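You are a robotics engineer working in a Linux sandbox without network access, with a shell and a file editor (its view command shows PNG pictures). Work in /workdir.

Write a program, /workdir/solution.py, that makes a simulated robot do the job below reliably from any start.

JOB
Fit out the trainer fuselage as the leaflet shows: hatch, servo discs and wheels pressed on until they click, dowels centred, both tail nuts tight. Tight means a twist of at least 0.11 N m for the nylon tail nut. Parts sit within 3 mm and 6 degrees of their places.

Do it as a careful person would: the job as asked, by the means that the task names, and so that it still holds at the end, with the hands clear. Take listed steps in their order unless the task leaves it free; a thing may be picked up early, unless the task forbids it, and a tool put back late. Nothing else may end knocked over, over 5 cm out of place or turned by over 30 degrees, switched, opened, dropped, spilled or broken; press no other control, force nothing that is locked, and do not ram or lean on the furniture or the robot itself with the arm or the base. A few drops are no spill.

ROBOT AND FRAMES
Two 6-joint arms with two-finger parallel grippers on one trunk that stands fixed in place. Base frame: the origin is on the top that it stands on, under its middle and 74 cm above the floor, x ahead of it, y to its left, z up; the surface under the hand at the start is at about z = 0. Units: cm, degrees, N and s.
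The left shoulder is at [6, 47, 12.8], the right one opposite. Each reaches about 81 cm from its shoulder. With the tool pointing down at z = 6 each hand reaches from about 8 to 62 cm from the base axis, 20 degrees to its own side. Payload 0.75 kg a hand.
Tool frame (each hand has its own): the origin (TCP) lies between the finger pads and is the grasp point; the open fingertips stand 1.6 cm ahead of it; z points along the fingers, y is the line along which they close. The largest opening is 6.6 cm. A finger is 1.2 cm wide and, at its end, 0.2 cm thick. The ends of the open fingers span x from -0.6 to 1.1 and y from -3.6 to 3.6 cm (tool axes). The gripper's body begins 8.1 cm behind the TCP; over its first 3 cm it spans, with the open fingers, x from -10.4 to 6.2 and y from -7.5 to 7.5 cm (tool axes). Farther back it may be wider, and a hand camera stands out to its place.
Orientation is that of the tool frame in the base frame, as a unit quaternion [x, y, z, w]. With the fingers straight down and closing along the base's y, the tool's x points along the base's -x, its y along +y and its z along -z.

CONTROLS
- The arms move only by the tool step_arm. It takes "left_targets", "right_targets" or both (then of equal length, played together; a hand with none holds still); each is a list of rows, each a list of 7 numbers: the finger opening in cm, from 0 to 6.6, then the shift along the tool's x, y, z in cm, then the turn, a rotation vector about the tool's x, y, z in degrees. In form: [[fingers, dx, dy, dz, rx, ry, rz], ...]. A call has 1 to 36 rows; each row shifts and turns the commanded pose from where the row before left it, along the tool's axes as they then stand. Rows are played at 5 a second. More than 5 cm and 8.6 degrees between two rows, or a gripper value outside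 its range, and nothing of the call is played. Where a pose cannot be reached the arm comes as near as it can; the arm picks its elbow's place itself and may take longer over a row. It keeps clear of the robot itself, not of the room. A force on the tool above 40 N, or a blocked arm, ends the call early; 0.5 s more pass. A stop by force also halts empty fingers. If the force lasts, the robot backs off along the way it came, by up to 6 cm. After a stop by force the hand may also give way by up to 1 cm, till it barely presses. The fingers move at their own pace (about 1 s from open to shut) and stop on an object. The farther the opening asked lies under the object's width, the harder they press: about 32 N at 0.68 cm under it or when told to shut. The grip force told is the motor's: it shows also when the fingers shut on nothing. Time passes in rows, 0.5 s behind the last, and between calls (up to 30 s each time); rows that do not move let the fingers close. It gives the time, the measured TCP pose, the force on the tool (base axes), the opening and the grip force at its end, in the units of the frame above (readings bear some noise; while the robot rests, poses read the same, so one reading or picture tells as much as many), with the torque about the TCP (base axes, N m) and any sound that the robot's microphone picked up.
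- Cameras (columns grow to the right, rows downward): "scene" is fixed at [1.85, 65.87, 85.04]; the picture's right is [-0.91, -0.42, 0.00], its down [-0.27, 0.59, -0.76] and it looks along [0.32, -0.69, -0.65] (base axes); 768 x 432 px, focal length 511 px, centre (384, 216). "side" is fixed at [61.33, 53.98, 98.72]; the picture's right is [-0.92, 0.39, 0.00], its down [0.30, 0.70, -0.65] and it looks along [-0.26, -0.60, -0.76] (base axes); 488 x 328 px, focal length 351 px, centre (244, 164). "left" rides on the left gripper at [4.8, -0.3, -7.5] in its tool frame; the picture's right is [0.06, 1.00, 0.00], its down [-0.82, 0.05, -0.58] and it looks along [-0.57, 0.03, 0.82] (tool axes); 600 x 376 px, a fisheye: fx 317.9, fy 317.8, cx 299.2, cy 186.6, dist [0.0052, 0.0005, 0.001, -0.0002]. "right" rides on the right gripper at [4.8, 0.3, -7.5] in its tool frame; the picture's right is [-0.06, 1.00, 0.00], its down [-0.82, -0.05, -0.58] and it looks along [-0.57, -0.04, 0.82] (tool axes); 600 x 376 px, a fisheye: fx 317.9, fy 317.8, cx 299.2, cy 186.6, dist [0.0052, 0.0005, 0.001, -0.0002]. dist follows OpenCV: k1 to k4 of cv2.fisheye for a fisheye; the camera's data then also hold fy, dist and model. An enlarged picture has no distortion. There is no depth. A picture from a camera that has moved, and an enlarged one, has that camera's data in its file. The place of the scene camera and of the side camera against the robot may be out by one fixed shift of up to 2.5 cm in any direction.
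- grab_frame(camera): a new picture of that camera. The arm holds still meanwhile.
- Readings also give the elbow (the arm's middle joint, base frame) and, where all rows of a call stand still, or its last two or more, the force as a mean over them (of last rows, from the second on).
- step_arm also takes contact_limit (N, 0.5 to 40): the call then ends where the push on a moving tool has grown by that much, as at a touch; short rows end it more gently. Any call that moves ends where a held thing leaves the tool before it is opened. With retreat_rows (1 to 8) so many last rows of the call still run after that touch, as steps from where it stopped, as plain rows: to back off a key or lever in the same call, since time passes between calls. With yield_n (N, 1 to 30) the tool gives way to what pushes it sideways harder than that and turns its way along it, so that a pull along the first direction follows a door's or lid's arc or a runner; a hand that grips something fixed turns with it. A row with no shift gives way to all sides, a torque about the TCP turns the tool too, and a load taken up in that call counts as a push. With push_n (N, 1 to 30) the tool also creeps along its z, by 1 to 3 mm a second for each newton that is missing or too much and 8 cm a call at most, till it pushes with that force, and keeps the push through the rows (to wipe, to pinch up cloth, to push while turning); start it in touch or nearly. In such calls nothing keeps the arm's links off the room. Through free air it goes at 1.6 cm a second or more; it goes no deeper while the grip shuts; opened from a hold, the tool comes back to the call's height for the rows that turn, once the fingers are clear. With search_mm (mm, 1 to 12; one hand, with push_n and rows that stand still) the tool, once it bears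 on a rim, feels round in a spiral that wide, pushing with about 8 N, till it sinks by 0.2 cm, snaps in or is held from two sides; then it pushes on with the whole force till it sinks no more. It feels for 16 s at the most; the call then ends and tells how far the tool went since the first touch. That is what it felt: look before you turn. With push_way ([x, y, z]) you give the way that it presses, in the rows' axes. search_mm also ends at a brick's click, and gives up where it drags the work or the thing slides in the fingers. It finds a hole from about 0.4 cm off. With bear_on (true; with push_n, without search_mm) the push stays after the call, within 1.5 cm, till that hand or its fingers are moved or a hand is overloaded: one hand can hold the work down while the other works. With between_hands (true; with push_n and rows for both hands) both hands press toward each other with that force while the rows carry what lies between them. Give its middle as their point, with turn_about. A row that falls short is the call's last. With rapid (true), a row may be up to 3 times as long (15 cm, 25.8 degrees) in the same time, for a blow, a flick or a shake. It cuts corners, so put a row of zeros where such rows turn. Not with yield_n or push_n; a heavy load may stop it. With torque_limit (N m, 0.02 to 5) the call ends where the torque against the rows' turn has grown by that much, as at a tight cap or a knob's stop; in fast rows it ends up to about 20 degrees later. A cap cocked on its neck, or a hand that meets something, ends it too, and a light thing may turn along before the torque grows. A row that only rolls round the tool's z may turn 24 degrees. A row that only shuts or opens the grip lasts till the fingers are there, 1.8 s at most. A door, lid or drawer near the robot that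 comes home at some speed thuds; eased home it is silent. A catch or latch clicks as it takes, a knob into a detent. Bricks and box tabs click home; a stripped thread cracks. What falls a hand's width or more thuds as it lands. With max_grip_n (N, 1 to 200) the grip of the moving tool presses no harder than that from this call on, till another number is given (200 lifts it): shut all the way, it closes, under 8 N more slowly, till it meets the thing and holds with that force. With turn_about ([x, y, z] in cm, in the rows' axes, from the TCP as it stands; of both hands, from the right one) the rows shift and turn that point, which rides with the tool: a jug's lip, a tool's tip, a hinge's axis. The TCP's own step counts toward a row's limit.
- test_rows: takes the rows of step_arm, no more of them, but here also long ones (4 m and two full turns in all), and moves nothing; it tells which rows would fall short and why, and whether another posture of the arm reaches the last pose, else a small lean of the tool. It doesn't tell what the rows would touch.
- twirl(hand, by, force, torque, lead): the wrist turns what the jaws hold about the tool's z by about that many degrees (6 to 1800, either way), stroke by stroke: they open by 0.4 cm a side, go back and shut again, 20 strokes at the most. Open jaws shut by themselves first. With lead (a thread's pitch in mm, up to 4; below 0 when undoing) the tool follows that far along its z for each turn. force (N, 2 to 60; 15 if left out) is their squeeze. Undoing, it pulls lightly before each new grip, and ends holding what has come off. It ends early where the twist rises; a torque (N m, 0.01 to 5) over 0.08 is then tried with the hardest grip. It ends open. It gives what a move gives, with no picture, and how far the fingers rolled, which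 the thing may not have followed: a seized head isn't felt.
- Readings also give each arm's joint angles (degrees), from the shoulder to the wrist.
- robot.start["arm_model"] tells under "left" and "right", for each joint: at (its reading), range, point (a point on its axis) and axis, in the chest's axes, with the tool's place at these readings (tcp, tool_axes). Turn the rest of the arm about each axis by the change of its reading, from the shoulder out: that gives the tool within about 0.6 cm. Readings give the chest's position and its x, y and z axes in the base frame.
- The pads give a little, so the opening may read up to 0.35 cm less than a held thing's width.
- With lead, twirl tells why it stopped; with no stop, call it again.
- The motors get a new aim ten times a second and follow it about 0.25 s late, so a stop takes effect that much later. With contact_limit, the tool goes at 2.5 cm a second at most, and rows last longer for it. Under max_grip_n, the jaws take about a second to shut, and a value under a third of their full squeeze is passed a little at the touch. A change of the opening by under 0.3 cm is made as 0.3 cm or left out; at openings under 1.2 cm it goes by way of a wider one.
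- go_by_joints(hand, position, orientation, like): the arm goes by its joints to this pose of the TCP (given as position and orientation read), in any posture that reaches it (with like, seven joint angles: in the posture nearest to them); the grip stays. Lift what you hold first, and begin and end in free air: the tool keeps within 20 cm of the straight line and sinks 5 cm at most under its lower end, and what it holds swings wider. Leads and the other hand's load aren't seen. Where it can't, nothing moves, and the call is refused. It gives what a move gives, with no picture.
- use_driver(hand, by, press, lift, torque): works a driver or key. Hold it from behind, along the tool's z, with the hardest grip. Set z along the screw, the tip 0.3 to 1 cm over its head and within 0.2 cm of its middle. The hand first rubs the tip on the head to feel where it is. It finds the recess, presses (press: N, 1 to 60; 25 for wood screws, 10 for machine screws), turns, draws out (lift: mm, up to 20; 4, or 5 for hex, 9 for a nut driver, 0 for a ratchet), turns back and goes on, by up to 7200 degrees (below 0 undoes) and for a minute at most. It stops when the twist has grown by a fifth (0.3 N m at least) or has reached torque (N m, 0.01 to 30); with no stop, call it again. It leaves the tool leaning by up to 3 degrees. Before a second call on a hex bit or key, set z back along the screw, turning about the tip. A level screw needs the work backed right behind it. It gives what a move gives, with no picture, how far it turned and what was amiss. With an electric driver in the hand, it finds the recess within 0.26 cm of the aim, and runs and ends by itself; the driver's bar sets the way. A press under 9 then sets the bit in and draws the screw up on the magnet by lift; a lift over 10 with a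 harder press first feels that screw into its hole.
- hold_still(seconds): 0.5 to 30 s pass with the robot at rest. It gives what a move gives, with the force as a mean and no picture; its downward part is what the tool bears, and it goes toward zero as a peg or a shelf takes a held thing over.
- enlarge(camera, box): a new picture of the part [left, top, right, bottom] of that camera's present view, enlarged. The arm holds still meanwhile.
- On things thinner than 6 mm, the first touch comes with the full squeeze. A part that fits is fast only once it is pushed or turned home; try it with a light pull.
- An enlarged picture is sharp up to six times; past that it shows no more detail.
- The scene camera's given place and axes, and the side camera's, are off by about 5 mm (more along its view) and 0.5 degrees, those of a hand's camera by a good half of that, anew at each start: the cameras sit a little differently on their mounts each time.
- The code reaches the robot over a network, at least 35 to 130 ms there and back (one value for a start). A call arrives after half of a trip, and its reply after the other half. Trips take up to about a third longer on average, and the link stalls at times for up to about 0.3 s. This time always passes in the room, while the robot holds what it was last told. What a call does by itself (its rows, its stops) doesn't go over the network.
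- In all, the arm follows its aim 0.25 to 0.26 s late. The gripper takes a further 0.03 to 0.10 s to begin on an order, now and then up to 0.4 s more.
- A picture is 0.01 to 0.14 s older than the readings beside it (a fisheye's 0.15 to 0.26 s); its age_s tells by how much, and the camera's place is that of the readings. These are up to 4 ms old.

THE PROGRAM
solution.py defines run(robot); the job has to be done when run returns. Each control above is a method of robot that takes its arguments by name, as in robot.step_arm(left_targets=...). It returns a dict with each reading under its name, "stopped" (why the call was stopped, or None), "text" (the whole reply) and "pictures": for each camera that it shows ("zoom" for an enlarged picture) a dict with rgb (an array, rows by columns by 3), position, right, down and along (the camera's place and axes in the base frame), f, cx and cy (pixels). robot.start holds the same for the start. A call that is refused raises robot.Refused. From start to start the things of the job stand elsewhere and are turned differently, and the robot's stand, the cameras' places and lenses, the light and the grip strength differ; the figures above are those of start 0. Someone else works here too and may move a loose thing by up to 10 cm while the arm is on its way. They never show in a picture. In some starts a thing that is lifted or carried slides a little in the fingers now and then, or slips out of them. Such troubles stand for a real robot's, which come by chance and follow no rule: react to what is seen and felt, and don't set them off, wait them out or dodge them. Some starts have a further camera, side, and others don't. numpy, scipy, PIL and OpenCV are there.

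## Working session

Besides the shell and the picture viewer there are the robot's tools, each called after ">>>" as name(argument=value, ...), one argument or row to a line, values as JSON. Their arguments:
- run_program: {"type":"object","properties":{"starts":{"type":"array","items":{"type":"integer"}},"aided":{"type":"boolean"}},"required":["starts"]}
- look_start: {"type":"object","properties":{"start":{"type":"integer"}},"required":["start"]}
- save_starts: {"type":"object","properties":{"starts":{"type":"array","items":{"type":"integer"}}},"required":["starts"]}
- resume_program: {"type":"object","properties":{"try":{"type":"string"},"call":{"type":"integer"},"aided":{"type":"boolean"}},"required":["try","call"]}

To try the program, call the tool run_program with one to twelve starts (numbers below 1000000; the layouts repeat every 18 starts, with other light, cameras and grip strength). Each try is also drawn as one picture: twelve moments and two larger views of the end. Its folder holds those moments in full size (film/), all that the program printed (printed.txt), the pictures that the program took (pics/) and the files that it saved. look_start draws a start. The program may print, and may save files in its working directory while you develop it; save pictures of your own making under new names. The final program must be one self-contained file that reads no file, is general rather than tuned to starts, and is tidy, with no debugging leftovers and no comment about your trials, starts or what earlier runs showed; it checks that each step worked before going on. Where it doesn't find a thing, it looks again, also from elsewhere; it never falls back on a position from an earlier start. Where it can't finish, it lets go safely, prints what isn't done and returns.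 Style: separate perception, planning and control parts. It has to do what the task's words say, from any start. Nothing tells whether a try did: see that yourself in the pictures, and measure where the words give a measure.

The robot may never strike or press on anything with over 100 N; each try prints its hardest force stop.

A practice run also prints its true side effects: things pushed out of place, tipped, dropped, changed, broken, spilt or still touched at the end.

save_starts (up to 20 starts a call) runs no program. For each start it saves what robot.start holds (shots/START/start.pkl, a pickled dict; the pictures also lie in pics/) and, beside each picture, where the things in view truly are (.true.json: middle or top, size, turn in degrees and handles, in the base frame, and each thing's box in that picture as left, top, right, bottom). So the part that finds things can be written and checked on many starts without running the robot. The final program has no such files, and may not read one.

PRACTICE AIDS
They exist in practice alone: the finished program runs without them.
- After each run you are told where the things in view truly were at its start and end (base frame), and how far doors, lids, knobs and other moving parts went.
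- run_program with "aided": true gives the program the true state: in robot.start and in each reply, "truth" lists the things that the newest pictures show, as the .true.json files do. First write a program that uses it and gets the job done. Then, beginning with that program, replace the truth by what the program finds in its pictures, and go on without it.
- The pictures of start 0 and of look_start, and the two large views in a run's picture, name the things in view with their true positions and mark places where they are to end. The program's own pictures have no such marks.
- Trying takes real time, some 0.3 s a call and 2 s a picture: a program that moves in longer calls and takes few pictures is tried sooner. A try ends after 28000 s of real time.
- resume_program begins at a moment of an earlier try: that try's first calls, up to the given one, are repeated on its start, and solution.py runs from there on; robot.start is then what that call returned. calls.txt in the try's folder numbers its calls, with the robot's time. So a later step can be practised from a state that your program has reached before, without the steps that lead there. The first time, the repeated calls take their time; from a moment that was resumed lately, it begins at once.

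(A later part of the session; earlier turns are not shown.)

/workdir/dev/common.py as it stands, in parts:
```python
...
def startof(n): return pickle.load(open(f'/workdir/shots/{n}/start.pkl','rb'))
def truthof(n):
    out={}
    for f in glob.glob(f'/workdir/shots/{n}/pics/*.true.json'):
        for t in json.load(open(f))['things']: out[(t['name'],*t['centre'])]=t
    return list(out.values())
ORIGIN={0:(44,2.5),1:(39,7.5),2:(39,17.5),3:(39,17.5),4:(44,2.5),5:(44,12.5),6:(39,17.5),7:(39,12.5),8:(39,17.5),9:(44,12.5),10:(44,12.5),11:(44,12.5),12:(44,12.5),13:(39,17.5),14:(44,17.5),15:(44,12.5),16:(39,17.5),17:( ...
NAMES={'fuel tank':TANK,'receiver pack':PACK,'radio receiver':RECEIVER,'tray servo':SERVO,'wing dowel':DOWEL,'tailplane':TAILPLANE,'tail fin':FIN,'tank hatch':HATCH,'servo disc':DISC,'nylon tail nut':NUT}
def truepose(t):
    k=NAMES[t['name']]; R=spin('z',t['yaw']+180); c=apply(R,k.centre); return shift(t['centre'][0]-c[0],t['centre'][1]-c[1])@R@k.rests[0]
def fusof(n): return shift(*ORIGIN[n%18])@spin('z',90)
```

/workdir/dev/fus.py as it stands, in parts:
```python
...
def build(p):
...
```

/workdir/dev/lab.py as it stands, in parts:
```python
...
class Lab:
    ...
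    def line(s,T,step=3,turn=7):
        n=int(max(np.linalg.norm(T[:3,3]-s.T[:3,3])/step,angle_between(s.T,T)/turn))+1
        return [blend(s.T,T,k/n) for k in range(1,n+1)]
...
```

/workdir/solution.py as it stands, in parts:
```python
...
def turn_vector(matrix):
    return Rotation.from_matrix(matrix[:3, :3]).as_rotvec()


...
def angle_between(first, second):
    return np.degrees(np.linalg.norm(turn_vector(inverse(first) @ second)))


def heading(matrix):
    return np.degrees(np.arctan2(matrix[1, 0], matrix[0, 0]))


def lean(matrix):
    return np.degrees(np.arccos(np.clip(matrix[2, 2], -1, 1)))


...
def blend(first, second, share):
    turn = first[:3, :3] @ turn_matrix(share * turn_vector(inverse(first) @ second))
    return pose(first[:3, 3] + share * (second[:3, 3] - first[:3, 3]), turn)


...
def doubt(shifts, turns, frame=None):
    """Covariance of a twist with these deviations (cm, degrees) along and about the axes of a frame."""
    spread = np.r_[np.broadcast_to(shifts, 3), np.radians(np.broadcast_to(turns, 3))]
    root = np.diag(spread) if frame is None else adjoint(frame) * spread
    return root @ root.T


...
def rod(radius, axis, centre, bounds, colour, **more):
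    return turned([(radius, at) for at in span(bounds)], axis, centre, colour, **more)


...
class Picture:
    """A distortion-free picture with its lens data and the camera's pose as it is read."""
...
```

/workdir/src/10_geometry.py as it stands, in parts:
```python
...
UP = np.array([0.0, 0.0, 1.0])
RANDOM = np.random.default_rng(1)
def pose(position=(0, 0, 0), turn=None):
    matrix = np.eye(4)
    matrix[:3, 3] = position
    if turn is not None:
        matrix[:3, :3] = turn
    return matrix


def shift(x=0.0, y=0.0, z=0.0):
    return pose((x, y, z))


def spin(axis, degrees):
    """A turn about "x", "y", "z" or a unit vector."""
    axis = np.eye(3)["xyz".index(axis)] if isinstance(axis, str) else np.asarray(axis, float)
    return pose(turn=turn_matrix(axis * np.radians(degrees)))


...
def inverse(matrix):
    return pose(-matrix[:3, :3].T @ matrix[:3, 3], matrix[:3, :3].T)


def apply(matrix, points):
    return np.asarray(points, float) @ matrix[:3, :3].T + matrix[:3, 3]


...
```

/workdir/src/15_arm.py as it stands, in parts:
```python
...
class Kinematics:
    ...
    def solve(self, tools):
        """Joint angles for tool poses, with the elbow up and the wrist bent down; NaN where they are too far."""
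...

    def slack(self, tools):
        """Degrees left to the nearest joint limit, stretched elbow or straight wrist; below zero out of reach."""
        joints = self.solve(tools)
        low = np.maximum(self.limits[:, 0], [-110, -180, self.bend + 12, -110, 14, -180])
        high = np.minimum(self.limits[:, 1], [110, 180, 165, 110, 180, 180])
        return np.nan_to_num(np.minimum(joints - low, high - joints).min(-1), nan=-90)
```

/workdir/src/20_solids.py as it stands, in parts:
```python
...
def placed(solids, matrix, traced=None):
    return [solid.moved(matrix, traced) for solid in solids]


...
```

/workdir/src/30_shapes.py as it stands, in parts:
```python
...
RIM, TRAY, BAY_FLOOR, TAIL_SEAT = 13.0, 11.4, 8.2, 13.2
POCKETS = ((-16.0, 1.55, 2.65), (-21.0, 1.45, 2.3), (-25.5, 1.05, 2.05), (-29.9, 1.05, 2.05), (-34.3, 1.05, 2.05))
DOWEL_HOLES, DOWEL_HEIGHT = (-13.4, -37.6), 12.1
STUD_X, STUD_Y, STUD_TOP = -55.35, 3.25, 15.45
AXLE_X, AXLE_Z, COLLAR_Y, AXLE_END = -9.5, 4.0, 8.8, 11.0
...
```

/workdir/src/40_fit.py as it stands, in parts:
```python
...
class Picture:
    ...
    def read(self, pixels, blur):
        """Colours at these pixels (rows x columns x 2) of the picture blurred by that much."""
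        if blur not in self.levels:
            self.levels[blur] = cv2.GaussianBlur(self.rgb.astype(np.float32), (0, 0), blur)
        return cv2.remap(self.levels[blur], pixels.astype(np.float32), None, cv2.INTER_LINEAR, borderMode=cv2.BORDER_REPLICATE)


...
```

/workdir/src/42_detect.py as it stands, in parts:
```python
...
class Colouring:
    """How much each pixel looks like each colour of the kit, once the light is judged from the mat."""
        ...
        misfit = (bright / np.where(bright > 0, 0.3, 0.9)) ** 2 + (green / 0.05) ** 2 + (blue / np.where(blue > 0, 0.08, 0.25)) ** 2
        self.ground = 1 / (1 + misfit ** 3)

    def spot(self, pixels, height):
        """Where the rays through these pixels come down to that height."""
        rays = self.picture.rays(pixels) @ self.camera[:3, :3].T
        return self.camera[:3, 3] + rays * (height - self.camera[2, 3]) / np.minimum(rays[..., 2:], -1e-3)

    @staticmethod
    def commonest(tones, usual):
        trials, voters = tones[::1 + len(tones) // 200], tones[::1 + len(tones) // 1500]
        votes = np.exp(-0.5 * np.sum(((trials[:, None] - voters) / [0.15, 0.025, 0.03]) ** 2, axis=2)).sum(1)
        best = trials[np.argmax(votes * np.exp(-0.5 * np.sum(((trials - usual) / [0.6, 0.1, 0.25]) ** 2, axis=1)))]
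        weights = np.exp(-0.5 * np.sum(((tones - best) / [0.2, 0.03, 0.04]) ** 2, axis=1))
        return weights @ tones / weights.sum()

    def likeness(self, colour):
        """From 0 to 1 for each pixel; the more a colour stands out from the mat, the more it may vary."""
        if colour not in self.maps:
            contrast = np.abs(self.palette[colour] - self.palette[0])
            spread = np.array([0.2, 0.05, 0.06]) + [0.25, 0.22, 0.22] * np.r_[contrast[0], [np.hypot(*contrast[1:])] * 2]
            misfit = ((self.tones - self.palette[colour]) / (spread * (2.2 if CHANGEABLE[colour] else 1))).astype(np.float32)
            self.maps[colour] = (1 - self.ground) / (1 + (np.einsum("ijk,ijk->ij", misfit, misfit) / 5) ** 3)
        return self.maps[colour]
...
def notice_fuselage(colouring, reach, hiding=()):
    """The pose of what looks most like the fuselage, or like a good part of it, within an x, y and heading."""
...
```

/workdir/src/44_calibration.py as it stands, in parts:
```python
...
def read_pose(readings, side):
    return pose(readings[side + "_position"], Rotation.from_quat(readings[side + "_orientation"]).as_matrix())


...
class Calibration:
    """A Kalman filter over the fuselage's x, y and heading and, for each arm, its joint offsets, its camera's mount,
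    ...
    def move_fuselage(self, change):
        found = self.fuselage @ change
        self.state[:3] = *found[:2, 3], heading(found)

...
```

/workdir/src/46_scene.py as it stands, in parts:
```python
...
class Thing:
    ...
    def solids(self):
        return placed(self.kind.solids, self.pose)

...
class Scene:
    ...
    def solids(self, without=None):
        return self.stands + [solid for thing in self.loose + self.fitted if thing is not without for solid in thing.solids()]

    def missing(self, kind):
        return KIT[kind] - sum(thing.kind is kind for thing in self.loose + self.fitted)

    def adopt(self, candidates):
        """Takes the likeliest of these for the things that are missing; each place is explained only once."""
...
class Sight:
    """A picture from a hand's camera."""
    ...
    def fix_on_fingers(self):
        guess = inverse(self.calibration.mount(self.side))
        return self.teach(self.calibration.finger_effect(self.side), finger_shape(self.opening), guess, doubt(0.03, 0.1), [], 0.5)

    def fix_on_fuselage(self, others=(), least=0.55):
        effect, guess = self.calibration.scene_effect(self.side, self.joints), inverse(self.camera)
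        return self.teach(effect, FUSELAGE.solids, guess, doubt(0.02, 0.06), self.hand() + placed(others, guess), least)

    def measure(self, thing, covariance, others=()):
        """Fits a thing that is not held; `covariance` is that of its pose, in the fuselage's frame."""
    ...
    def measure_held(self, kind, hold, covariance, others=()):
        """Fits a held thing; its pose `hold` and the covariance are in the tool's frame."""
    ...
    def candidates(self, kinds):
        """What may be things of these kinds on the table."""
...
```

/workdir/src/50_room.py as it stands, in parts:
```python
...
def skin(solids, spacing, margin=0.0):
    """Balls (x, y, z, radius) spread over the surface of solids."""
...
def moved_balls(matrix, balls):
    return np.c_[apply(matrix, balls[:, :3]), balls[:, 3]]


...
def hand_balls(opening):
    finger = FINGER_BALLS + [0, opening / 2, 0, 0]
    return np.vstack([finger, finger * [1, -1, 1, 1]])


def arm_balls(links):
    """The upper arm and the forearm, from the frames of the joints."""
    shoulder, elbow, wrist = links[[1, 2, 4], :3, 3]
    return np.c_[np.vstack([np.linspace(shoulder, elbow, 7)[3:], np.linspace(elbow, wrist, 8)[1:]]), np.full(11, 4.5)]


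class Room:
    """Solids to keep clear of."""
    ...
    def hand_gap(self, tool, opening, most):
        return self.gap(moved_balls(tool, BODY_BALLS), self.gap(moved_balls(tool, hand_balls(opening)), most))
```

```bash
cd /workdir && cat > src/52_grips.py <<'EOF'


# ======================================================================================================
# PLANNING: how parts are held and where they go
# ======================================================================================================
MAX_OPENING = 6.6


class Grip:
    """A pose of the tool in a part's frame. The fingertips go `depth` past the point; they close along the part's y
    turned by `yaw`, and the tool is tilted about that line. `cost` tells how much less sure the hold is."""

    def __init__(self, point, yaw, tilt, width, depth=0.0, cost=0.0, slant=0.0):
        self.tool = pose(point) @ spin("z", yaw) @ spin("x", slant) @ spin("y", 180 - tilt) @ shift(-0.3, 0, depth - 1.6)
        self.width, self.cost = width, cost + (tilt / 45) ** 2
        self.open, self.loose = min(MAX_OPENING, width + 1.6), min(MAX_OPENING, max(width + 0.7, 1.3))


def upright_grips(point, yaw, width, steepest=45, cost=0.0):
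    """Grips from above, either way round, with the lowest corner of the fingertips at the point's height."""
    return [Grip(point + 0.5 * abs(np.sin(np.radians(tilt))) * UP, yaw + turn, tilt, width, cost=cost)
            for turn in (0, 180) for tilt in np.arange(-steepest, steepest + 1, 7.5)]


def tailplane_grips():
    return [Grip((x, side * y, 0.3), yaw, tilt, width, 0.75 + 0.05 * abs(slant), cost + abs(slant) / 5, slant)
            for x, y, width, cost in ((-0.32, 9.5, 5.95, 0), (-0.45, 11, 5.7, 0.5)) for side in (1, -1) for yaw in (90, 270)
            for tilt in (-30, -15, 0, 15, 30) for slant in (-14, -7, 0, 7, 14)]


GRIPS = {
    TANK: upright_grips((0, 0, 2.4), 0, 4.0),
    HATCH: upright_grips((0, 0, 1.15), 0, 1.6) + upright_grips((0, 0, 1.15), 90, 3.4, 37.5, 0.3),
    PACK: upright_grips((0, 0, 1.7), 90, 3.0),
    RECEIVER: upright_grips((0, 0, 1.0), 90, 2.8),
    SERVO: upright_grips((0, 0, 2.75), 90, 2.0),
    DISC: upright_grips((0, 0, 0.15), 0, 2.4, 30),
    DOWEL: [Grip((0, 5.2, 0), 270, tilt, 0.6, 0.5) for tilt in range(0, 61, 10)],
    TAILPLANE: tailplane_grips(),
    FIN: upright_grips((-0.5, 0, 4.0), 0, 0.52) + [Grip((0, side * 3.7, 0.2), 180 + side * 90 + turn, tilt * (1 - turn / 90), 4.0, 0, 1)
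                                                   for side in (1, -1) for turn in (0, 180) for tilt in (30, 40, 50)],
    NUT: upright_grips((0, 0, 0.25), 0, 1.8, 0),
    WHEEL: [Grip((0, 0, 0), 90, tilt, 2 * WHEEL_RADIUS, 1.0) for tilt in range(-30, 31, 4)],
}


def likenesses(kind):
    """The turns after which a part is as it was."""
    if kind in (DOWEL, WHEEL):
        return np.array([spin("z", flip) @ spin("y", roll) for flip in (0, 180) for roll in range(-75, 76, 5 if kind is WHEEL else 75)])
    return np.array([spin("z", turn) for turn in range(0, 360, kind.period or 15)])


class Seat:
    """A part's place. It goes in along `way`, is guided over the last `depth` and in the open from `clear` before it."""

    def __init__(self, name, kind, position, depth, clear, way=-UP, press=0.0):
        self.name, self.kind, self.pose, self.way = name, kind, pose(position), np.array(way, float)
        self.depth, self.clear, self.press = depth, clear, press

    def before(self, distance):
        return pose(-distance * self.way)


SERVO_SEAT = TRAY - FLANGE
SEATS = [
    Seat("tank", TANK, (-6.85, 0, BAY_FLOOR), 0.7, 5.8),
    Seat("hatch", HATCH, (-6.25, 0, RIM - 0.48), 0.48, 2.5, press=20),
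    Seat("battery pack", PACK, (POCKETS[0][0], 0, 9.9), 1.5, 4.0),
    Seat("receiver", RECEIVER, (POCKETS[1][0], 0, 10.5), 0.9, 3.4),
    *[Seat(f"servo {n}", SERVO, (POCKETS[n + 1][0], 0, SERVO_SEAT), FLANGE, 5.0) for n in (1, 2, 3)],
    *[Seat(f"servo disc {n}", DISC, (POCKETS[n + 1][0], SHAFT_Y, SERVO_SEAT + 3.8), 0.4, 2.0, press=15) for n in (1, 2, 3)],
    *[Seat(f"{name} dowel", DOWEL, (x, 0, DOWEL_HEIGHT), 4 + DOWEL_HALF_LENGTH, 11.5, (0, -1, 0))
      for name, x in zip(("front", "rear"), DOWEL_HOLES)],
    Seat("tailplane", TAILPLANE, (STUD_X, 0, TAIL_SEAT), STUD_TOP - TAIL_SEAT, 3.8),
    Seat("fin", FIN, (STUD_X, 0, TAIL_SEAT + 0.6), STUD_TOP - TAIL_SEAT - 0.6, 3.2),
    *[Seat(f"{name} tail nut", NUT, (STUD_X, side * STUD_Y, TAIL_SEAT + 1), STUD_TOP - TAIL_SEAT - 1, 2.8)
      for name, side in zip(SIDES, (1, -1))],
    *[Seat(f"{name} wheel", WHEEL, (AXLE_X, side * (COLLAR_Y + WHEEL_HALF_WIDTH), AXLE_Z), AXLE_END - COLLAR_Y, 3.0, (0, -side, 0), 20)
      for name, side in zip(SIDES, (1, -1))],
]
EOF
cat > src/54_plan.py <<'EOF'


# ======================================================================================================
# PLANNING: grasps, views and routes
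# ======================================================================================================
PARKED = {"left": np.array([0, -28, 104, 0, 100, 0.0]), "right": np.array([15, -28, 104, 0, 100, 0.0])}
SKINS = {kind: skin(kind.solids, 0.4 + kind.radius / 15) for kind in KIT}


class Trouble(Exception):
    """Something did not go as planned."""


class Plan:
    """A hand and a grip, with the poses that the part is deemed to have where it lies and where it goes."""

    def __init__(self, cost, side, grip, thing, lying, seat, seated):
        self.cost, self.side, self.grip = cost, side, grip
        self.thing, self.lying, self.seat, self.seated = thing, lying, seat, seated

    def pick(self, back=0.0):
        return self.lying @ self.grip.tool @ shift(z=-back)


def approach_distance(kind, grip):
    """How far the tool has to draw back for its fingertips to be well clear of the part."""
    points = apply(inverse(grip.tool), SKINS[kind][:, :3])
    return 1.6 - points[np.abs(points[:, 0]) < 2, 2].min() + 2.5


class Planner:
    def __init__(self, calibration, scene):
        self.calibration, self.scene = calibration, scene

    def room(self, without=None, more=(), table=0.0):
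        """Everything in the way, with the robot's mast and the feet of its arms; the table may be deemed lower."""
        robot = [rod(5.8, "z", (0, 0), (0, 9), "black", sides=12), rod(2.6, "z", (0, 0), (0, 110), "black", sides=8)]
        robot += [rod(radius, "z", arm.shoulder[:2], (0, top), "black", sides=12)
                  for arm in self.calibration.arms.values() for radius, top in ((11, 2.5), (7.5, 15))]
        return Room(placed(BENCH[:1], shift(z=table)) + BENCH[1:] + FUSELAGE.solids + self.scene.solids(without) + list(more)
                    + placed(robot, inverse(self.calibration.fuselage)))

    def slack(self, side, tools):
        calibration = self.calibration
        return calibration.arms[side].slack(calibration.joints(side, tools))

    def costs(self, room, stations, openings, least):
        """For each hand the cost of each row of tool poses, by their nearness to joint limits and to things."""
        slack = {side: self.slack(side, stations).min(-1) for side in SIDES}
        gaps = np.full(len(stations), -1.0)
        for index in np.nonzero(np.maximum(*slack.values()) > 3)[0]:
            gaps[index] = 1.0
            for tool in stations[index]:
                if gaps[index] > least:
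                    gaps[index] = room.hand_gap(tool, openings[index], gaps[index])
        tightness = np.where(gaps > least, 3 * (1 - gaps) ** 3, np.inf)
        return {side: tightness + np.where(s > 3, (np.maximum(28 - s, 0) / 11) ** 2, np.inf) for side, s in slack.items()}

    def grip_costs(self, kind, where, room, stations, opening, least):
        """For each hand and grip, the cost and the best of the poses that the part may be deemed to have."""
        poses, grips = where @ likenesses(kind), GRIPS[kind]
        tools = np.array([stations(like @ grip.tool, grip) for grip in grips for like in poses])
        costs = self.costs(room, tools, np.repeat([opening(grip) for grip in grips], len(poses)), least)
        steep = np.degrees(np.arccos(np.clip(-tools[:, 0, 2, 2], -1, 1))) / 90
        costs = {side: (cost + steep ** 2).reshape(len(grips), -1) for side, cost in costs.items()}
        return {side: (cost.min(1), poses[cost.argmin(1)]) for side, cost in costs.items()}

    def pick_costs(self, thing):
        backs = {grip: approach_distance(thing.kind, grip) for grip in GRIPS[thing.kind]}
        stations = lambda tool, grip: [tool, tool @ shift(z=-1.5), tool @ shift(z=-backs[grip]), shift(z=3) @ tool]
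        return self.grip_costs(thing.kind, thing.pose, self.room(thing, table=-0.8), stations, lambda grip: grip.open, 0.1)

    def seat_costs(self, seat):
        stations = lambda tool, grip: [tool, seat.before(seat.depth) @ tool, seat.before(seat.clear) @ tool, tool @ shift(z=-4)]
        return self.grip_costs(seat.kind, seat.pose, self.room(table=-0.8), stations, lambda grip: grip.loose, -0.12)

    @staticmethod
    def join(thing, picks, seat, seats):
        """The best way to take a thing to a seat with one grip."""
        plans = [Plan(picks[side][0][n] + seats[side][0][n] + grip.cost, side, grip, thing, picks[side][1][n], seat, seats[side][1][n])
                 for side in SIDES for n, grip in enumerate(GRIPS[thing.kind])]
        return min(plans, key=lambda plan: plan.cost)

    def choose(self, things, seat):
        """The best plan for one of these things; it may take the thing to a spot on the table for a new grip first."""
        seats, picks = self.seat_costs(seat), {thing: self.pick_costs(thing) for thing in things}
        best = min((self.join(thing, picks[thing], seat, seats) for thing in things), key=lambda plan: plan.cost)
        if best.cost > 9 and not seat.kind.stand:
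            thing, least = min(things, key=lambda t: min(cost.min() for cost, _ in picks[t].values())), best.cost - 3
            for spot in self.free_spots(thing, 30):
                first = self.join(thing, picks[thing], spot, self.seat_costs(spot))
                if first.cost < least:
                    there = Thing(thing.kind, spot.pose)
                    total = first.cost + self.join(there, self.pick_costs(there), seat, seats).cost
                    if total < least:
                        best, least = first, total
        if not np.isfinite(best.cost):
            raise Trouble("no grip reaches both the part and its place")
        return best

    def free_spots(self, thing, count):
        room, spots = self.room(thing, table=-9), []
        for x, y, turn in RANDOM.uniform((-35, 12, -70), (10, 30, 70), (10 * count, 3)):
            spot = Seat(None, thing.kind, (x, y, 0), 0, 2.5)
            spot.pose = spot.pose @ spin("z", turn)
            if len(spots) < count and room.gap(moved_balls(spot.pose, SKINS[thing.kind]), 3) >= 3:
                spots.append(spot)
        return spots

    def view(self, point, distance, sides=SIDES):
        """A hand and a tool pose whose camera looks down on a point."""
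        room, options = self.room(), []
        for side in sides:
            outward = point - apply(inverse(self.calibration.fuselage), self.calibration.arms[side].shoulder)
            for swing, tilt, share in itertools.product((0, -45, 45, -90, 90), range(-10, 51, 10), (1, 0.8)):
                turn = spin("z", np.degrees(np.arctan2(outward[1], outward[0])) + swing) @ spin("y", 180 - tilt)
                tool = pose(point) @ turn @ shift(-4.8, 0, 7.5 - share * distance)
                slack = self.slack(side, tool)
                if slack > 5:
                    options.append(((tilt / 30) ** 2 + abs(swing) / 90 + 4 * (1 - share) + 5 / slack, side, tool))
        for _, side, tool in sorted(options, key=lambda option: option[0]):
            if self.gap(room, side, self.calibration.joints(side, tool), hand_balls(MAX_OPENING), 2.5) >= 2.5:
                return side, tool
        raise Trouble("no view of that place")

    def gap(self, room, side, joints, balls, most):
        links = self.calibration.links(side, joints)
        most = room.gap(moved_balls(links[-1], balls), most)
        return room.gap(arm_balls(links), room.gap(moved_balls(links[-1], BODY_BALLS), most))

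    def route(self, side, start, goal, balls, without=None):
        """Joint readings from start to goal by up to two corners; the margin to things grows from both ends."""
        room, arm = self.room(without), self.calibration.arms[side]
        ends = [(joints, self.gap(room, side, joints, balls, 3)) for joints in (start, goal)]

        def free(first, last, margin):
            count = int(arm.sweep(first, last) / 1.2) + 2
            for joints in np.linspace(first, last, count)[np.argsort(np.arange(count) * 0.618 % 1)]:
                wanted = min(margin, *(gap - 0.15 + 0.08 * margin * arm.sweep(joints, end) for end, gap in ends))
                if self.gap(room, side, joints, balls, wanted) < wanted - 1e-6:
                    return False
            return True

        def corners(end, margin):
            moves = [np.array([0, -lift, fold * lift, 0, (1 - fold) * lift * level, 0])
                     for lift in (5, 10, 17, 25, 35) for fold, level in ((0, 0), (0.5, 0), (0, 1))]
            moves += list(RANDOM.normal((0, -12, 0, 0, 0, 0), (9, 8, 12, 8, 12, 12), (60, 6)))
            found = (end + move for move in moves if arm.slack(end + move) > min(3, arm.slack(end)) and free(end, end + move, margin))
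            return [end] + list(itertools.islice(found, 12))

        for margin in (2.5, 1.5, 0.8, 0.3):
            if free(start, goal, margin):
                return [start, goal]
            pairs = itertools.product(corners(start, margin), corners(goal, margin))
            for first, last in sorted(pairs, key=lambda p: arm.sweep(start, p[0]) + arm.sweep(*p) + arm.sweep(p[1], goal)):
                if free(first, last, margin):
                    return [start, first, last, goal]
        raise Trouble("no free route")
EOF
python - <<'EOF'
p='/workdir/src/15_arm.py'; t=open(p).read()
t=t.replace('''    def slack(self, tools):
        """Degrees left to the nearest joint limit, stretched elbow or straight wrist; below zero out of reach."""
        joints = self.solve(tools)
''','''    @staticmethod
    def sweep(first, second):
        """Roughly how many centimetres the hand travels between two sets of joint angles."""
        return np.linalg.norm((second - first) * [0.85, 0.85, 0.7, 0.35, 0.35, 0.2])

    def slack(self, joints):
        """Degrees left to the nearest joint limit, stretched elbow or straight wrist; below zero out of reach."""
''')
open(p,'w').write(t)
EOF
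cat > dev/plantest.py <<'EOF'
exec(open('/workdir/dev/common.py').read())
KN={k.name:k for k in KIT}
WHEELS={0:[(13,26,22),(21,29,22)],1:[(5,26,23),(13,29,23)],2:[(12,18,37),(19,24,37)],3:[(14,27,-21),(6,30,-21)],4:[(16,26,153),(24,22,153)],5:[(7,28,29),(14,32,29)],9:[(13,20,21),(21,24,21)],10:[(7,30,-4),(15.6,29.4,-4)],11:[(12,15,5),(21,16,5)],13:[(13,18,-12),(21,16,-12)],14:[(14,18,10),(23,19,10)]}
def world(n):
    cal=Calibration(startof(n)); cal.state[:2]=ORIGIN[n]; sc=Scene()
    sc.loose=[Thing(NAMES[t['name']],inverse(fusof(n))@truepose(t)) for t in truthof(n)]+[Thing(WHEEL,shift(x,y,3.05)@spin('z',h)) for x,y,h in WHEELS.get(n,[])]
    sc.stands=[s for t in sc.loose for s in placed(t.kind.stand,t.pose)]
    return cal,sc,Planner(cal,sc)
def tilt(T): return np.degrees(np.arccos(-T[2,2]))
if __name__=='__main__':
  for n in map(int,sys.argv[1:]):
    cal,sc,pl=world(n); o=[]; t0=time.time(); tr=0
    for seat in SEATS:
        for k in range(3):
            things=[t for t in sc.loose if t.kind is seat.kind]
            if not things: break
            try: p=pl.choose(things,seat)
            except Trouble as e: o.append(seat.name+' NONE'); break
            T=p.seated@p.grip.tool; t1=time.time()
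            try: r=pl.route(p.side,cal.joints(p.side,shift(z=2.5)@p.pick()),cal.joints(p.side,p.seat.before(p.seat.clear)@T),np.vstack([hand_balls(p.grip.width),moved_balls(inverse(p.grip.tool),SKINS[seat.kind])]),p.thing)
            except Trouble: o.append('NOROUTE')
            tr+=time.time()-t1
            o.append(f"{seat.name[:2]}{'' if p.seat is seat else '>'}{p.side[0].upper()}{tilt(T):.0f}:{p.cost:.0f}"); p.thing.pose=p.seated
            if p.seat is seat: sc.loose.remove(p.thing); sc.fitted.append(p.thing); break
    print(n,ORIGIN[n],' '.join(o),f'{time.time()-t0:.0f}s/{tr:.0f}s',flush=True)
EOF
(OMP_NUM_THREADS=1 python dev/plantest.py 0 1 2 3 4 5 6 7 8 > /tmp/a.txt 2>&1 &) ; OMP_NUM_THREADS=1 python dev/plantest.py 9 10 11 12 13 14 15 16 17 > /tmp/b.txt 2>&1; sleep 15; cat /tmp/a.txt /tmp/b.txt
```

```text
0 (44, 2.5) ta>L0:0 taR15:4 haR23:1 baR7:2 reR7:2 seR7:2 seR7:2 seR8:2 seR0:0 seR0:0 seR15:0 frR20:1 reR20:1 taR15:0 fi>L30:3 fiR8:0 left tail nut NONE right tail nut NONE leL22:0 right wheel NONE 19s/5s
1 (39, 7.5) taL15:4 haL15:0 baR15:3 reR7:2 seR7:2 seR15:2 seR23:4 seR0:0 seR7:0 seR0:0 frR20:1 reR20:1 tailplane NONE fi>L22:0 fiR0:0 leR0:7 riR0:9 leL10:0 riL50:7 16s/7s
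2 (39, 17.5) taL0:2 haL0:0 baR30:2 reR15:2 seR7:2 seR7:2 seR0:2 seR15:0 seR15:0 seR30:2 frL20:1 reR20:1 taR20:4 fi>L45:3 fiR0:0 leR0:4 riR0:4 leL14:0 riL36:2 15s/7s
3 (39, 17.5) taL8:3 haL15:1 baR30:2 reR15:2 seR7:2 seR7:2 seR7:2 seR0:0 seR0:0 seR7:0 frL20:1 reR20:1 taR15:1 fi>L8:0 fiR0:0 leR0:4 right tail nut NONE leL12:0 riL36:1 16s/6s
4 (44, 2.5) ta>L0:0 taR15:4 haR22:0 baR7:2 reR7:2 seR7:2 seR7:2 seR7:2 seR0:0 seR7:0 seR15:0 frR20:1 reR20:1 taR15:0 fin NONE leR0:3 right tail nut NONE leL22:0 right wheel NONE 17s/5s
5 (44, 12.5) taL15:4 haL15:0 baR22:2 reR7:2 seR0:2 seR0:2 seR15:2 seR0:0 seR7:0 seR15:0 frR20:1 reR20:1 taR15:1 fi>L15:0 fiR0:0 leR0:5 riR0:5 leL10:0 right wheel NONE 15s/6s
6 (39, 17.5) taL0:2 haL0:0 baL23:2 reR15:2 seR7:2 seR7:2 seR23:3 seR0:0 seR0:0 seR7:0 frL20:1 reR20:1 tailplane NONE fi>L38:2 fiR0:0 leR0:4 riR0:4 12s/6s
7 (39, 12.5) taL8:2 haL7:0 baR15:2 reR7:2 seR7:2 seR7:2 seR0:3 seR0:0 seR7:0 seR15:0 frR20:1 reR20:1 taR15:2 fin NONE leR0:2 right tail nut NONE 12s/5s
8 (39, 17.5) taL0:2 haL38:2 baL15:3 reR15:2 seR7:2 seR7:2 seR0:3 seR0:0 seR0:0 seR0:0 frL20:1 reR20:1 taR20:4 fi>L0:0 fiR0:0 leR0:5 right tail nut NONE 11s/5s
9 (44, 12.5) taL15:4 haL15:0 baR22:2 reR7:2 seR0:2 seR0:2 seR22:3 seR0:0 seR0:0 seR15:0 frR20:1 reR20:1 tailplane NONE fi>L30:5 fiR8:0 leR0:4 riR0:7 leL10:0 right wheel NONE 14s/5s
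10 (44, 12.5) taL15:4 haL15:0 baR22:2 reR15:2 seR7:2 seR0:2 seR7:2 seR7:0 seR15:0 seR15:0 frR20:1 reR20:1 taR15:0 fi>L15:0 fiR0:0 leR0:5 riR0:7 leL10:0 right wheel NONE 15s/6s
11 (44, 12.5) ta>L22:1 taL15:4 haL15:0 baR22:2 reR7:2 seR7:2 seR0:2 seR7:2 seR0:0 seR0:0 seR0:0 frR20:1 reR20:1 taR15:1 fi>L7:0 fiR7:0 leR0:7 right tail nut NONE leL10:0 right wheel NONE 17s/6s
12 (44, 12.5) taL15:4 haL15:0 baR23:2 reR7:2 seR7:2 seR0:2 seR15:3 seR0:0 seR7:0 seR15:0 frR20:1 reR20:1 taR15:0 fi>L7:0 fiR0:0 leR0:5 riR0:6 11s/5s
13 (39, 17.5) taL0:2 haL0:0 baL22:2 reR15:2 seR7:2 seR7:2 seR7:2 seR0:0 seR0:0 seR15:0 frL20:1 reR20:1 taR30:4 fi>L0:0 fiR0:0 leR0:4 right tail nut NONE leL10:0 riL36:1 17s/6s
14 (44, 17.5) taL8:2 haL7:0 baR38:4 reR22:2 seR15:2 seR7:2 seR0:2 seR7:0 seR0:0 seR7:0 frL20:1 reR20:1 taR0:0 fi>L22:0 fiR0:0 leR0:5 right tail nut NONE leL10:0 riL40:5 15s/6s
15 (44, 12.5) taL15:4 haL15:0 baR22:2 reR7:2 seR7:2 seR0:2 seR15:2 seR0:0 seR0:0 seR7:0 frR20:1 reR20:1 taR17:2 fi>L22:1 fiR0:0 leR0:4 riR0:6 12s/6s
16 (39, 17.5) taL0:2 haL0:0 baR30:3 reR15:2 seR7:2 seR7:2 seR7:2 seR0:0 seR0:0 seR7:0 frL20:1 reR20:1 taR0:1 fi>L23:0 fiR0:0 left tail nut NONE right tail nut NONE 13s/4s
17 (44, 12.5) taL15:4 haL15:0 baR22:2 reR7:2 seR7:2 seR0:2 seR0:2 seR7:0 seR15:0 seR15:0 frR20:1 reR20:1 taR15:0 fi>L22:1 fiR7:0 leR0:5 right tail nut NONE 12s/4s
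```

```bash
cd /workdir && cat > src/60_hand.py <<'EOF'


# ======================================================================================================
# CONTROL: one arm. Its joints trail their aims by an amount that depends on the way they last went.
# ======================================================================================================
class Hand:
    def __init__(self, robot, calibration, side):
        self.robot, self.calibration, self.side, self.arm = robot, calibration, side, calibration.arms[side]
        self.lags = np.array([[0.4, 1.1, 0.28, 0.15, 0.25, 0.1], [-0.4, -0.05, -0.28, -0.15, -0.05, -0.1]])
        self.ways = np.ones(6, int)
        self.read(robot.start)
        self.command, self.fingers = read_pose(robot.start, side), MAX_OPENING
        self.load, self.hold = None, None

    def read(self, reply):
        self.reply, self.joints = reply, self.arm.solve(read_pose(reply, self.side))
        self.opening = reply[self.side + "_gripper_width"]

    @property
    def tool(self):
        return self.calibration.tool(self.side, self.joints)

    def balls(self, opening=None):
        fingers = hand_balls(self.opening if opening is None else opening)
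        return np.vstack([fingers, moved_balls(self.hold, SKINS[self.load.kind])]) if self.load else fingers

    def play(self, poses, **options):
        """Sends poses (as the robot reads them) in rows; tells whether all of them were played."""
        rows = []
        for goal in poses:
            start = self.command
            count = int(max(np.linalg.norm(goal[:3, 3] - start[:3, 3]) / 4.8, angle_between(start, goal) / 8.3)) + 1
            for n in range(1, count + 1):
                step, self.command = inverse(self.command) @ blend(start, goal, n / count), blend(start, goal, n / count)
                rows.append([float(v) for v in (self.fingers, *step[:3, 3], *np.degrees(turn_vector(step)))])
        for first in range(0, len(rows), 36):
            self.read(self.robot.step_arm(**{self.side + "_targets": rows[first:first + 36]}, **options))
            if self.reply["stopped"] or "out of reach" in self.reply["text"]:
                self.command = read_pose(self.reply, self.side)
                return False
        return True

    def aims(self, path):
        """The poses to ask for so that the joints themselves follow a path."""
        poses = []
        for before, after in zip(path, path[1:]):
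            self.ways = np.where(np.abs(after - before) > 0.02, after > before, self.ways)
            poses.append(self.arm.tool(after - self.lags[self.ways, range(6)]))
        return poses

    def run(self, path, **options):
        """Follows a path of joint readings through free air and notes how the joints trail."""
        done = self.play(self.aims(path) + self.aims(np.array([path[-1]] * 2)), **options)
        if done:
            self.lags[self.ways, range(6)] = np.clip(self.joints - self.arm.solve(self.command), -1.5, 2)
        return done

    def travel(self, corners):
        """Goes by way of corners in joint space, slowly near both ends."""
        marks = np.r_[0, np.cumsum([self.arm.sweep(*pair) for pair in zip(corners, corners[1:])])]
        stops = [0.0]
        while stops[-1] < marks[-1]:
            stops.append(stops[-1] + min(3.6, 1.2 + 0.5 * stops[-1], 0.8 + 0.35 * (marks[-1] - stops[-1])))
        stops = np.array(stops) * marks[-1] / max(stops[-1], 1e-9)
        if len(stops) > 1 and not self.run(np.array([np.interp(stops, marks, joint) for joint in np.transpose(corners)]).T):
            raise Trouble("the arm was stopped on its way")

    def line(self, start, goal, step):
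        count = int(max(np.linalg.norm(goal[:3, 3] - start[:3, 3]), angle_between(start, goal) / 4) / step) + 1
        path = self.calibration.joints(self.side, np.array([blend(start, goal, n / count) for n in range(count + 1)]))
        if np.isnan(path).any():
            raise Trouble("out of reach")
        return path

    def slide(self, goal, step=1.0, **options):
        """Moves the tool in a straight line, perhaps into touch."""
        poses = self.aims(self.line(self.tool, goal, step))
        return self.play(poses + poses[-1:], **options)

    def miss(self, goal, point):
        return apply(self.tool, point) - apply(goal, point)

    def home_in(self, goal, way, point, tolerance):
        """Comes to a pose along `way`, each joint from a known side, until a point of the tool is there."""
        end = self.calibration.joints(self.side, goal)
        run_up = end - self.calibration.joints(self.side, pose(-0.8 * way) @ goal)
        begin = end - np.where(run_up > 0, 1, -1) * np.maximum(np.abs(run_up), 0.3)
        for _ in range(3):
            lead = self.line(self.tool, self.calibration.tool(self.side, begin), 1.2)
            if not self.run(np.vstack([lead, begin, np.linspace(begin, end, 4)[1:]])):
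                raise Trouble("the arm was stopped on its way")
            miss = self.miss(goal, point)
            if np.linalg.norm(miss - 0.6 * (miss @ way) * way) < tolerance:
                break

    def set_fingers(self, opening, rows=1):
        self.fingers = float(np.clip(opening, 0, MAX_OPENING))
        self.play([self.command] * rows)
EOF
cat > src/70_job.py <<'EOF'


# ======================================================================================================
# THE JOB
# ======================================================================================================
WIDE, CLOSE = [95, 0, 505, 10], [100, 0, 500, 200]
FUSELAGE_VIEWS = [("right", (-25, 2, 10)), ("right", (-50, 0, 10)), ("left", (-6, 2, 10))]
TABLE_VIEWS = [(14, -9), (15, 12), (14, 27), (-6, 22), (-26, 22), (-46, 21), (-65, 14), (-66, -2)]


class Job:
    def __init__(self, robot):
        self.robot, self.calibration, self.scene = robot, Calibration(robot.start), Scene()
        self.planner = Planner(self.calibration, self.scene)
        self.hands = {side: Hand(robot, self.calibration, side) for side in SIDES}

    # ---- moving and looking
    def go(self, hand, joints, opening=None):
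        hand.fingers = hand.fingers if opening is None else opening
        balls = hand.balls() if opening is None else np.vstack([hand.balls(), hand.balls(opening)])
        hand.travel(self.planner.route(hand.side, hand.joints, joints, balls, hand.load))

    def move(self, hand, tool, opening=None):
        """Takes a tool to a pose, after sending the other arm home."""
        for other in self.hands.values():
            if other is not hand and np.abs(other.joints - PARKED[other.side]).max() > 5:
                self.go(other, PARKED[other.side])
        joints = self.calibration.joints(hand.side, tool)
        if np.isnan(joints).any():
            raise Trouble("out of reach")
        self.go(hand, joints, opening)

    def look(self, hand, box):
        return Sight(self.calibration, hand.side, self.robot.enlarge(camera=hand.side, box=box)["pictures"]["zoom"], hand.opening)

    def look_at(self, point, sides=SIDES, distance=38):
        side, tool = self.planner.view(np.array(point, float), distance, sides)
        self.move(self.hands[side], tool, MAX_OPENING)
        return self.look(self.hands[side], WIDE)

    # ---- finding things
    def survey(self):
        picture = Picture(self.robot.start["pictures"]["scene"])
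        colouring = Colouring(picture, inverse(self.calibration.fuselage) @ picture.camera)
        self.calibration.move_fuselage(notice_fuselage(colouring, (24, 15, 20)))
        sights = []
        for side, point in FUSELAGE_VIEWS:
            sight = self.look_at(point, [side], 34)
            sight.fix_on_fingers()
            if not sights:
                self.calibration.move_fuselage(notice_fuselage(sight.colouring(), (9, 6, 4), sight.hand()))
            if not sight.fix_on_fuselage():
                raise Trouble("the fuselage was not found")
            sights.append(sight)
        sights = []
        for x, y in TABLE_VIEWS:
            sights.append(self.look_at((x, y, 0), ["left" if x > -15 else "right"]))
            sights[-1].fix_on_fuselage()
        for thing in self.scene.adopt([thing for sight in sights for thing in sight.candidates(KIT)]):
            self.scene.stands += placed(thing.kind.stand, thing.pose)

    # ---- picking up
    def pick(self, plan):
        hand, thing, grip = self.hands[plan.side], plan.thing, plan.grip
        back = approach_distance(thing.kind, grip)
        self.move(hand, plan.pick(back), grip.open)
        sight = self.look(hand, CLOSE)
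        thing.pose = plan.lying
        leeway = doubt([0.4, 0.4, 0.03], [0.3, 0.3, 4 if thing.kind.period else 0.1], pose(thing.centre))
        seen = sight.measure(thing, leeway, self.scene.solids(thing))
        if seen.quality < 0.5:
            raise Trouble("it is not where it was")
        thing.pose = plan.lying = seen.pose
        way = plan.pick()[:3, 2]
        hand.home_in(plan.pick(back - 1.8), way, (0, 0, 1.6), 0.15)
        hand.slide(plan.pick())
        hand.set_fingers(0)
        if abs(hand.opening - grip.width + 0.15) > 0.4:
            raise Trouble("the fingers missed it")
        hand.load, hand.hold = thing, inverse(hand.tool) @ thing.pose
        hand.slide(shift(z=2.5) @ hand.tool)

    # ---- putting in
    def take_bearings(self, hand):
        sight, kind = self.look(hand, CLOSE), hand.load.kind
        others = self.scene.solids(hand.load)
        held = sight.measure_held(kind, hand.hold, doubt(0.15, 2.5, shift(0.3, 0, 1.2)), others)
        if held.quality < 0.5:
            raise Trouble("it is not in the hand as it was")
        hand.hold = held.pose
        sight.fix_on_fuselage(others)
        return sight

    def insert(self, hand, plan):
        seat = plan.seat
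        tool = lambda before: seat.before(before) @ plan.seated @ inverse(hand.hold)
        self.move(hand, tool(seat.clear))
        self.take_bearings(hand)
        hand.home_in(tool(seat.depth + 0.4), seat.way, hand.hold[:3, 3], 0.04)
        self.take_bearings(hand)
        if np.linalg.norm(hand.miss(tool(seat.depth + 0.4), hand.hold[:3, 3])) > 0.05:
            hand.home_in(tool(seat.depth + 0.4), seat.way, hand.hold[:3, 3], 0.04)
        hand.slide(tool(-0.3), 0.4)
        print(seat.name, "miss", hand.miss(tool(0), hand.hold[:3, 3]))
        if seat.press:
            way = hand.tool[:3, :3].T @ seat.way
            hand.play([hand.command] * 10, push_n=seat.press, push_way=[float(v) for v in way])
            print(seat.name, "pressed", hand.miss(tool(0), hand.hold[:3, 3]), hand.reply["text"][:300])
            hand.command = read_pose(hand.reply, hand.side)
        thing, thing.pose = hand.load, hand.tool @ hand.hold
        hand.set_fingers(plan.grip.loose)
        hand.load = None
        hand.slide(hand.tool @ shift(z=-4))
        sight = self.look(hand, CLOSE)
        sight.fix_on_fuselage(self.scene.solids())
        seen = sight.measure(thing, doubt(0.2, 2.5, pose(thing.centre)), self.scene.solids(thing))
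        thing.pose = seen.pose
        print(seat.name, "seen", seen.quality, seen.pose[:3, 3] - seat.pose[:3, 3], lean(seen.pose), heading(seen.pose))

    def fit_part(self, seat):
        while True:
            plan = self.planner.choose([thing for thing in self.scene.loose if thing.kind is seat.kind], seat)
            self.pick(plan)
            self.insert(self.hands[plan.side], plan)
            if plan.seat is seat:
                self.scene.loose.remove(plan.thing)
                self.scene.fitted.append(plan.thing)
                return


def run(robot):
    job = Job(robot)
    job.survey()
    for seat in SEATS:
        job.fit_part(seat)
EOF
cat > dev/trace.py <<'EOF'


# ---------------------------------------------------------------- development trace
import pickle, time, traceback
np.set_printoptions(precision=2, suppress=True, linewidth=220)
LOG = []
def _wrap(cls, name, after):
    inner = getattr(cls, name)
    def outer(self, *a, **k):
        r = inner(self, *a, **k)
        after(self, r, *a, **k)
        return r
    setattr(cls, name, outer)
def _caller(n=3):
    return "/".join(f.name for f in traceback.extract_stack()[-n - 6:-2] if f.name not in ("outer", "<lambda>", "_caller", "<module>"))
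def _play(h, r, poses, **k):
    LOG.append(dict(kind="play", by=_caller(), side=h.side, n=len(poses), options=k, ok=r, joints=h.joints, aim=h.arm.solve(poses[-1]), ways=h.ways.copy(),
                    tool=h.tool, fingers=h.fingers, reply={a: b for a, b in h.reply.items() if a != "pictures"}))
_wrap(Hand, "play", _play)
def _homed(h, r, goal, way, point, tol):
    LOG.append(dict(kind="homed", miss=h.miss(goal, point), t=h.reply["t"]))
_wrap(Hand, "home_in", _homed)
_sight_init = Sight.__init__
def _init(self, cal, side, data, opening):
    _sight_init(self, cal, side, data, opening)
    self.number = sum(l["kind"] == "sight" for l in LOG)
    LOG.append(dict(kind="sight", by=_caller(), side=side, number=self.number, data={**data, "rgb": cv2.imencode(".png", data["rgb"])[1]}, opening=opening,
                    state=cal.state.copy(), covariance=cal.covariance.copy(), camera=self.camera))
Sight.__init__ = _init
_fit = fit
def fit(pictures, solids, guess, covariance, others=(), count=450):
    r = _fit(pictures, solids, guess, covariance, others, count)
    by = _caller()
    if "candidates" not in by and "notice" not in by:
        name = next((k.name for k in [FUSELAGE, *KIT] if k.solids is solids), "fingers")
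        LOG.append(dict(kind="fit", by=by, name=name, guess=guess, prior=covariance, pose=r.pose, covariance=r.covariance, quality=r.quality, count=r.count,
                        surprise=r.surprise, sight=sum(l["kind"] == "sight" for l in LOG) - 1))
    return r
_print = print
def print(*a):
    LOG.append(dict(kind="print", text=" ".join(str(np.round(x, 2)) if isinstance(x, float) else str(x) for x in a)))
    _print(LOG[-1]["text"])
_run = run
def run(robot):
    began = time.time()
    try:
        globals().get("experiment", _run)(robot)
    except Exception:
        print(traceback.format_exc()[-900:])
    pickle.dump(LOG, open("log.pkl", "wb"))
    print("real", round(time.time() - began), "cpu", round(time.process_time()))
EOF
cat > build.sh <<'EOF'
#!/bin/sh
# usage: build.sh [dev files...]
cd /workdir && cat src/*.py "$@" > solution.py && python -m py_compile solution.py && wc -l solution.py
EOF
chmod +x build.sh
cat > dev/x1.py <<'EOF'
def experiment(robot):
    job = Job(robot); job.survey()
    print([k.name for k in KIT if job.scene.missing(k)], job.calibration.state[:3])
    for seat in SEATS[2:5] + SEATS[7:8]:
        job.fit_part(seat)
EOF
./build.sh dev/trace.py dev/x1.py
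```

```text
1601 solution.py
```

>>> run_program(
  starts=[0],
)

```text
start 0: the program ran to its end; ended at 118 s after 47 calls; force stops 0; side effects: none; picture: runs/015_start0/film.png
truly, at the start (base frame, cm): fuel tank middle [38.7, 19.0, 1.9], turned -83.0 degrees; receiver pack middle [27.3, -24.6, 1.4], turned -107.0 degrees; radio receiver middle [31.6, -19.0, 0.9], turned -101.0 degrees; tray servo middle [21.3, -30.7, 2.1], turned -113.0 degrees; tray servo middle [24.6, -38.7, 2.1], turned -91.0 degrees; tray servo middle [32.5, -47.5, 2.1], turned -87.0 degrees; wing dowel middle [29.9, -6.2, 1.9], turned -95.0 degrees; wing dowel middle [29.6, -9.4, 1.9], turned -95.0 degrees; tailplane middle [25.3, -65.3, 2.1], turned -100.0 degrees; tail fin middle [61.1, 17.4, 5.6], turned -122.0 degrees; tank hatch middle [30.8, 5.4, 1.1], turned -84.0 degrees; servo disc middle [29.3, -33.5, 0.5], turned -83.0 degrees; servo disc middle [34.6, -33.6, 0.5], turned -89.0 degrees; servo disc middle [30.9, -39.3, 0.5], turned -101.0 degrees; nylon tail nut middle [33.5, -54.9, 0.6], turned -64.0 degrees; nylon tail nut middle [19.2, -47.1, 0.6], turned -58.0 degrees
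truly, at the end (base frame, cm): fuel tank middle [38.7, 19.0, 1.9], turned -83.0 degrees; receiver pack middle [44.0, -13.6, 11.0], turned -90.0 degrees; radio receiver middle [29.6, -13.3, 0.9], turned -103.0 degrees; tray servo middle [21.3, -30.7, 2.1], turned -113.0 degrees; tray servo middle [24.6, -38.7, 2.1], turned -91.0 degrees; tray servo middle [32.5, -47.5, 2.1], turned -87.0 degrees; wing dowel middle [29.9, -6.2, 1.9], turned -95.0 degrees; wing dowel middle [29.6, -9.4, 1.9], turned -95.0 degrees; tailplane middle [25.3, -65.3, 2.1], turned -100.0 degrees; tail fin middle [61.1, 17.4, 5.6], turned -122.0 degrees; tank hatch middle [30.8, 5.4, 1.1], turned -84.0 degrees; servo disc middle [29.3, -33.5, 0.5], turned -83.0 degrees; servo disc middle [34.6, -33.6, 0.5], turned -89.0 degrees; servo disc middle [30.9, -39.3, 0.5], turned -101.0 degrees; nylon tail nut middle [19.2, -47.1, 0.6], turned -58.0 degrees; main wheel middle [15.2, 22.8, 3.1], turned -68.0 degrees
[] [44.45  2.31 89.99]
battery pack miss [ 0.06 -0.04  0.58]
battery pack seen 0.96 [-0.03  0.06 -0.48] 0.64 -0.01
Traceback (most recent call last):
  File "solution.py", line 1592, in run
    globals().get("experiment", _run)(robot)
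    ~~~~~~~~~~~~~~~~~~~~~~~~~~~~~~~~~^^^^^^^
  File "solution.py", line 1601, in experiment
    job.fit_part(seat)
    ~~~~~~~~~~~~^^^^^^
  File "solution.py", line 1533, in fit_part
    self.pick(plan)
    ~~~~~~~~~^^^^^^
  File "solution.py", line 1482, in pick
    raise Trouble("it is not where it was")
<run_path>.Trouble: it is not where it was

real 131 cpu 31
```

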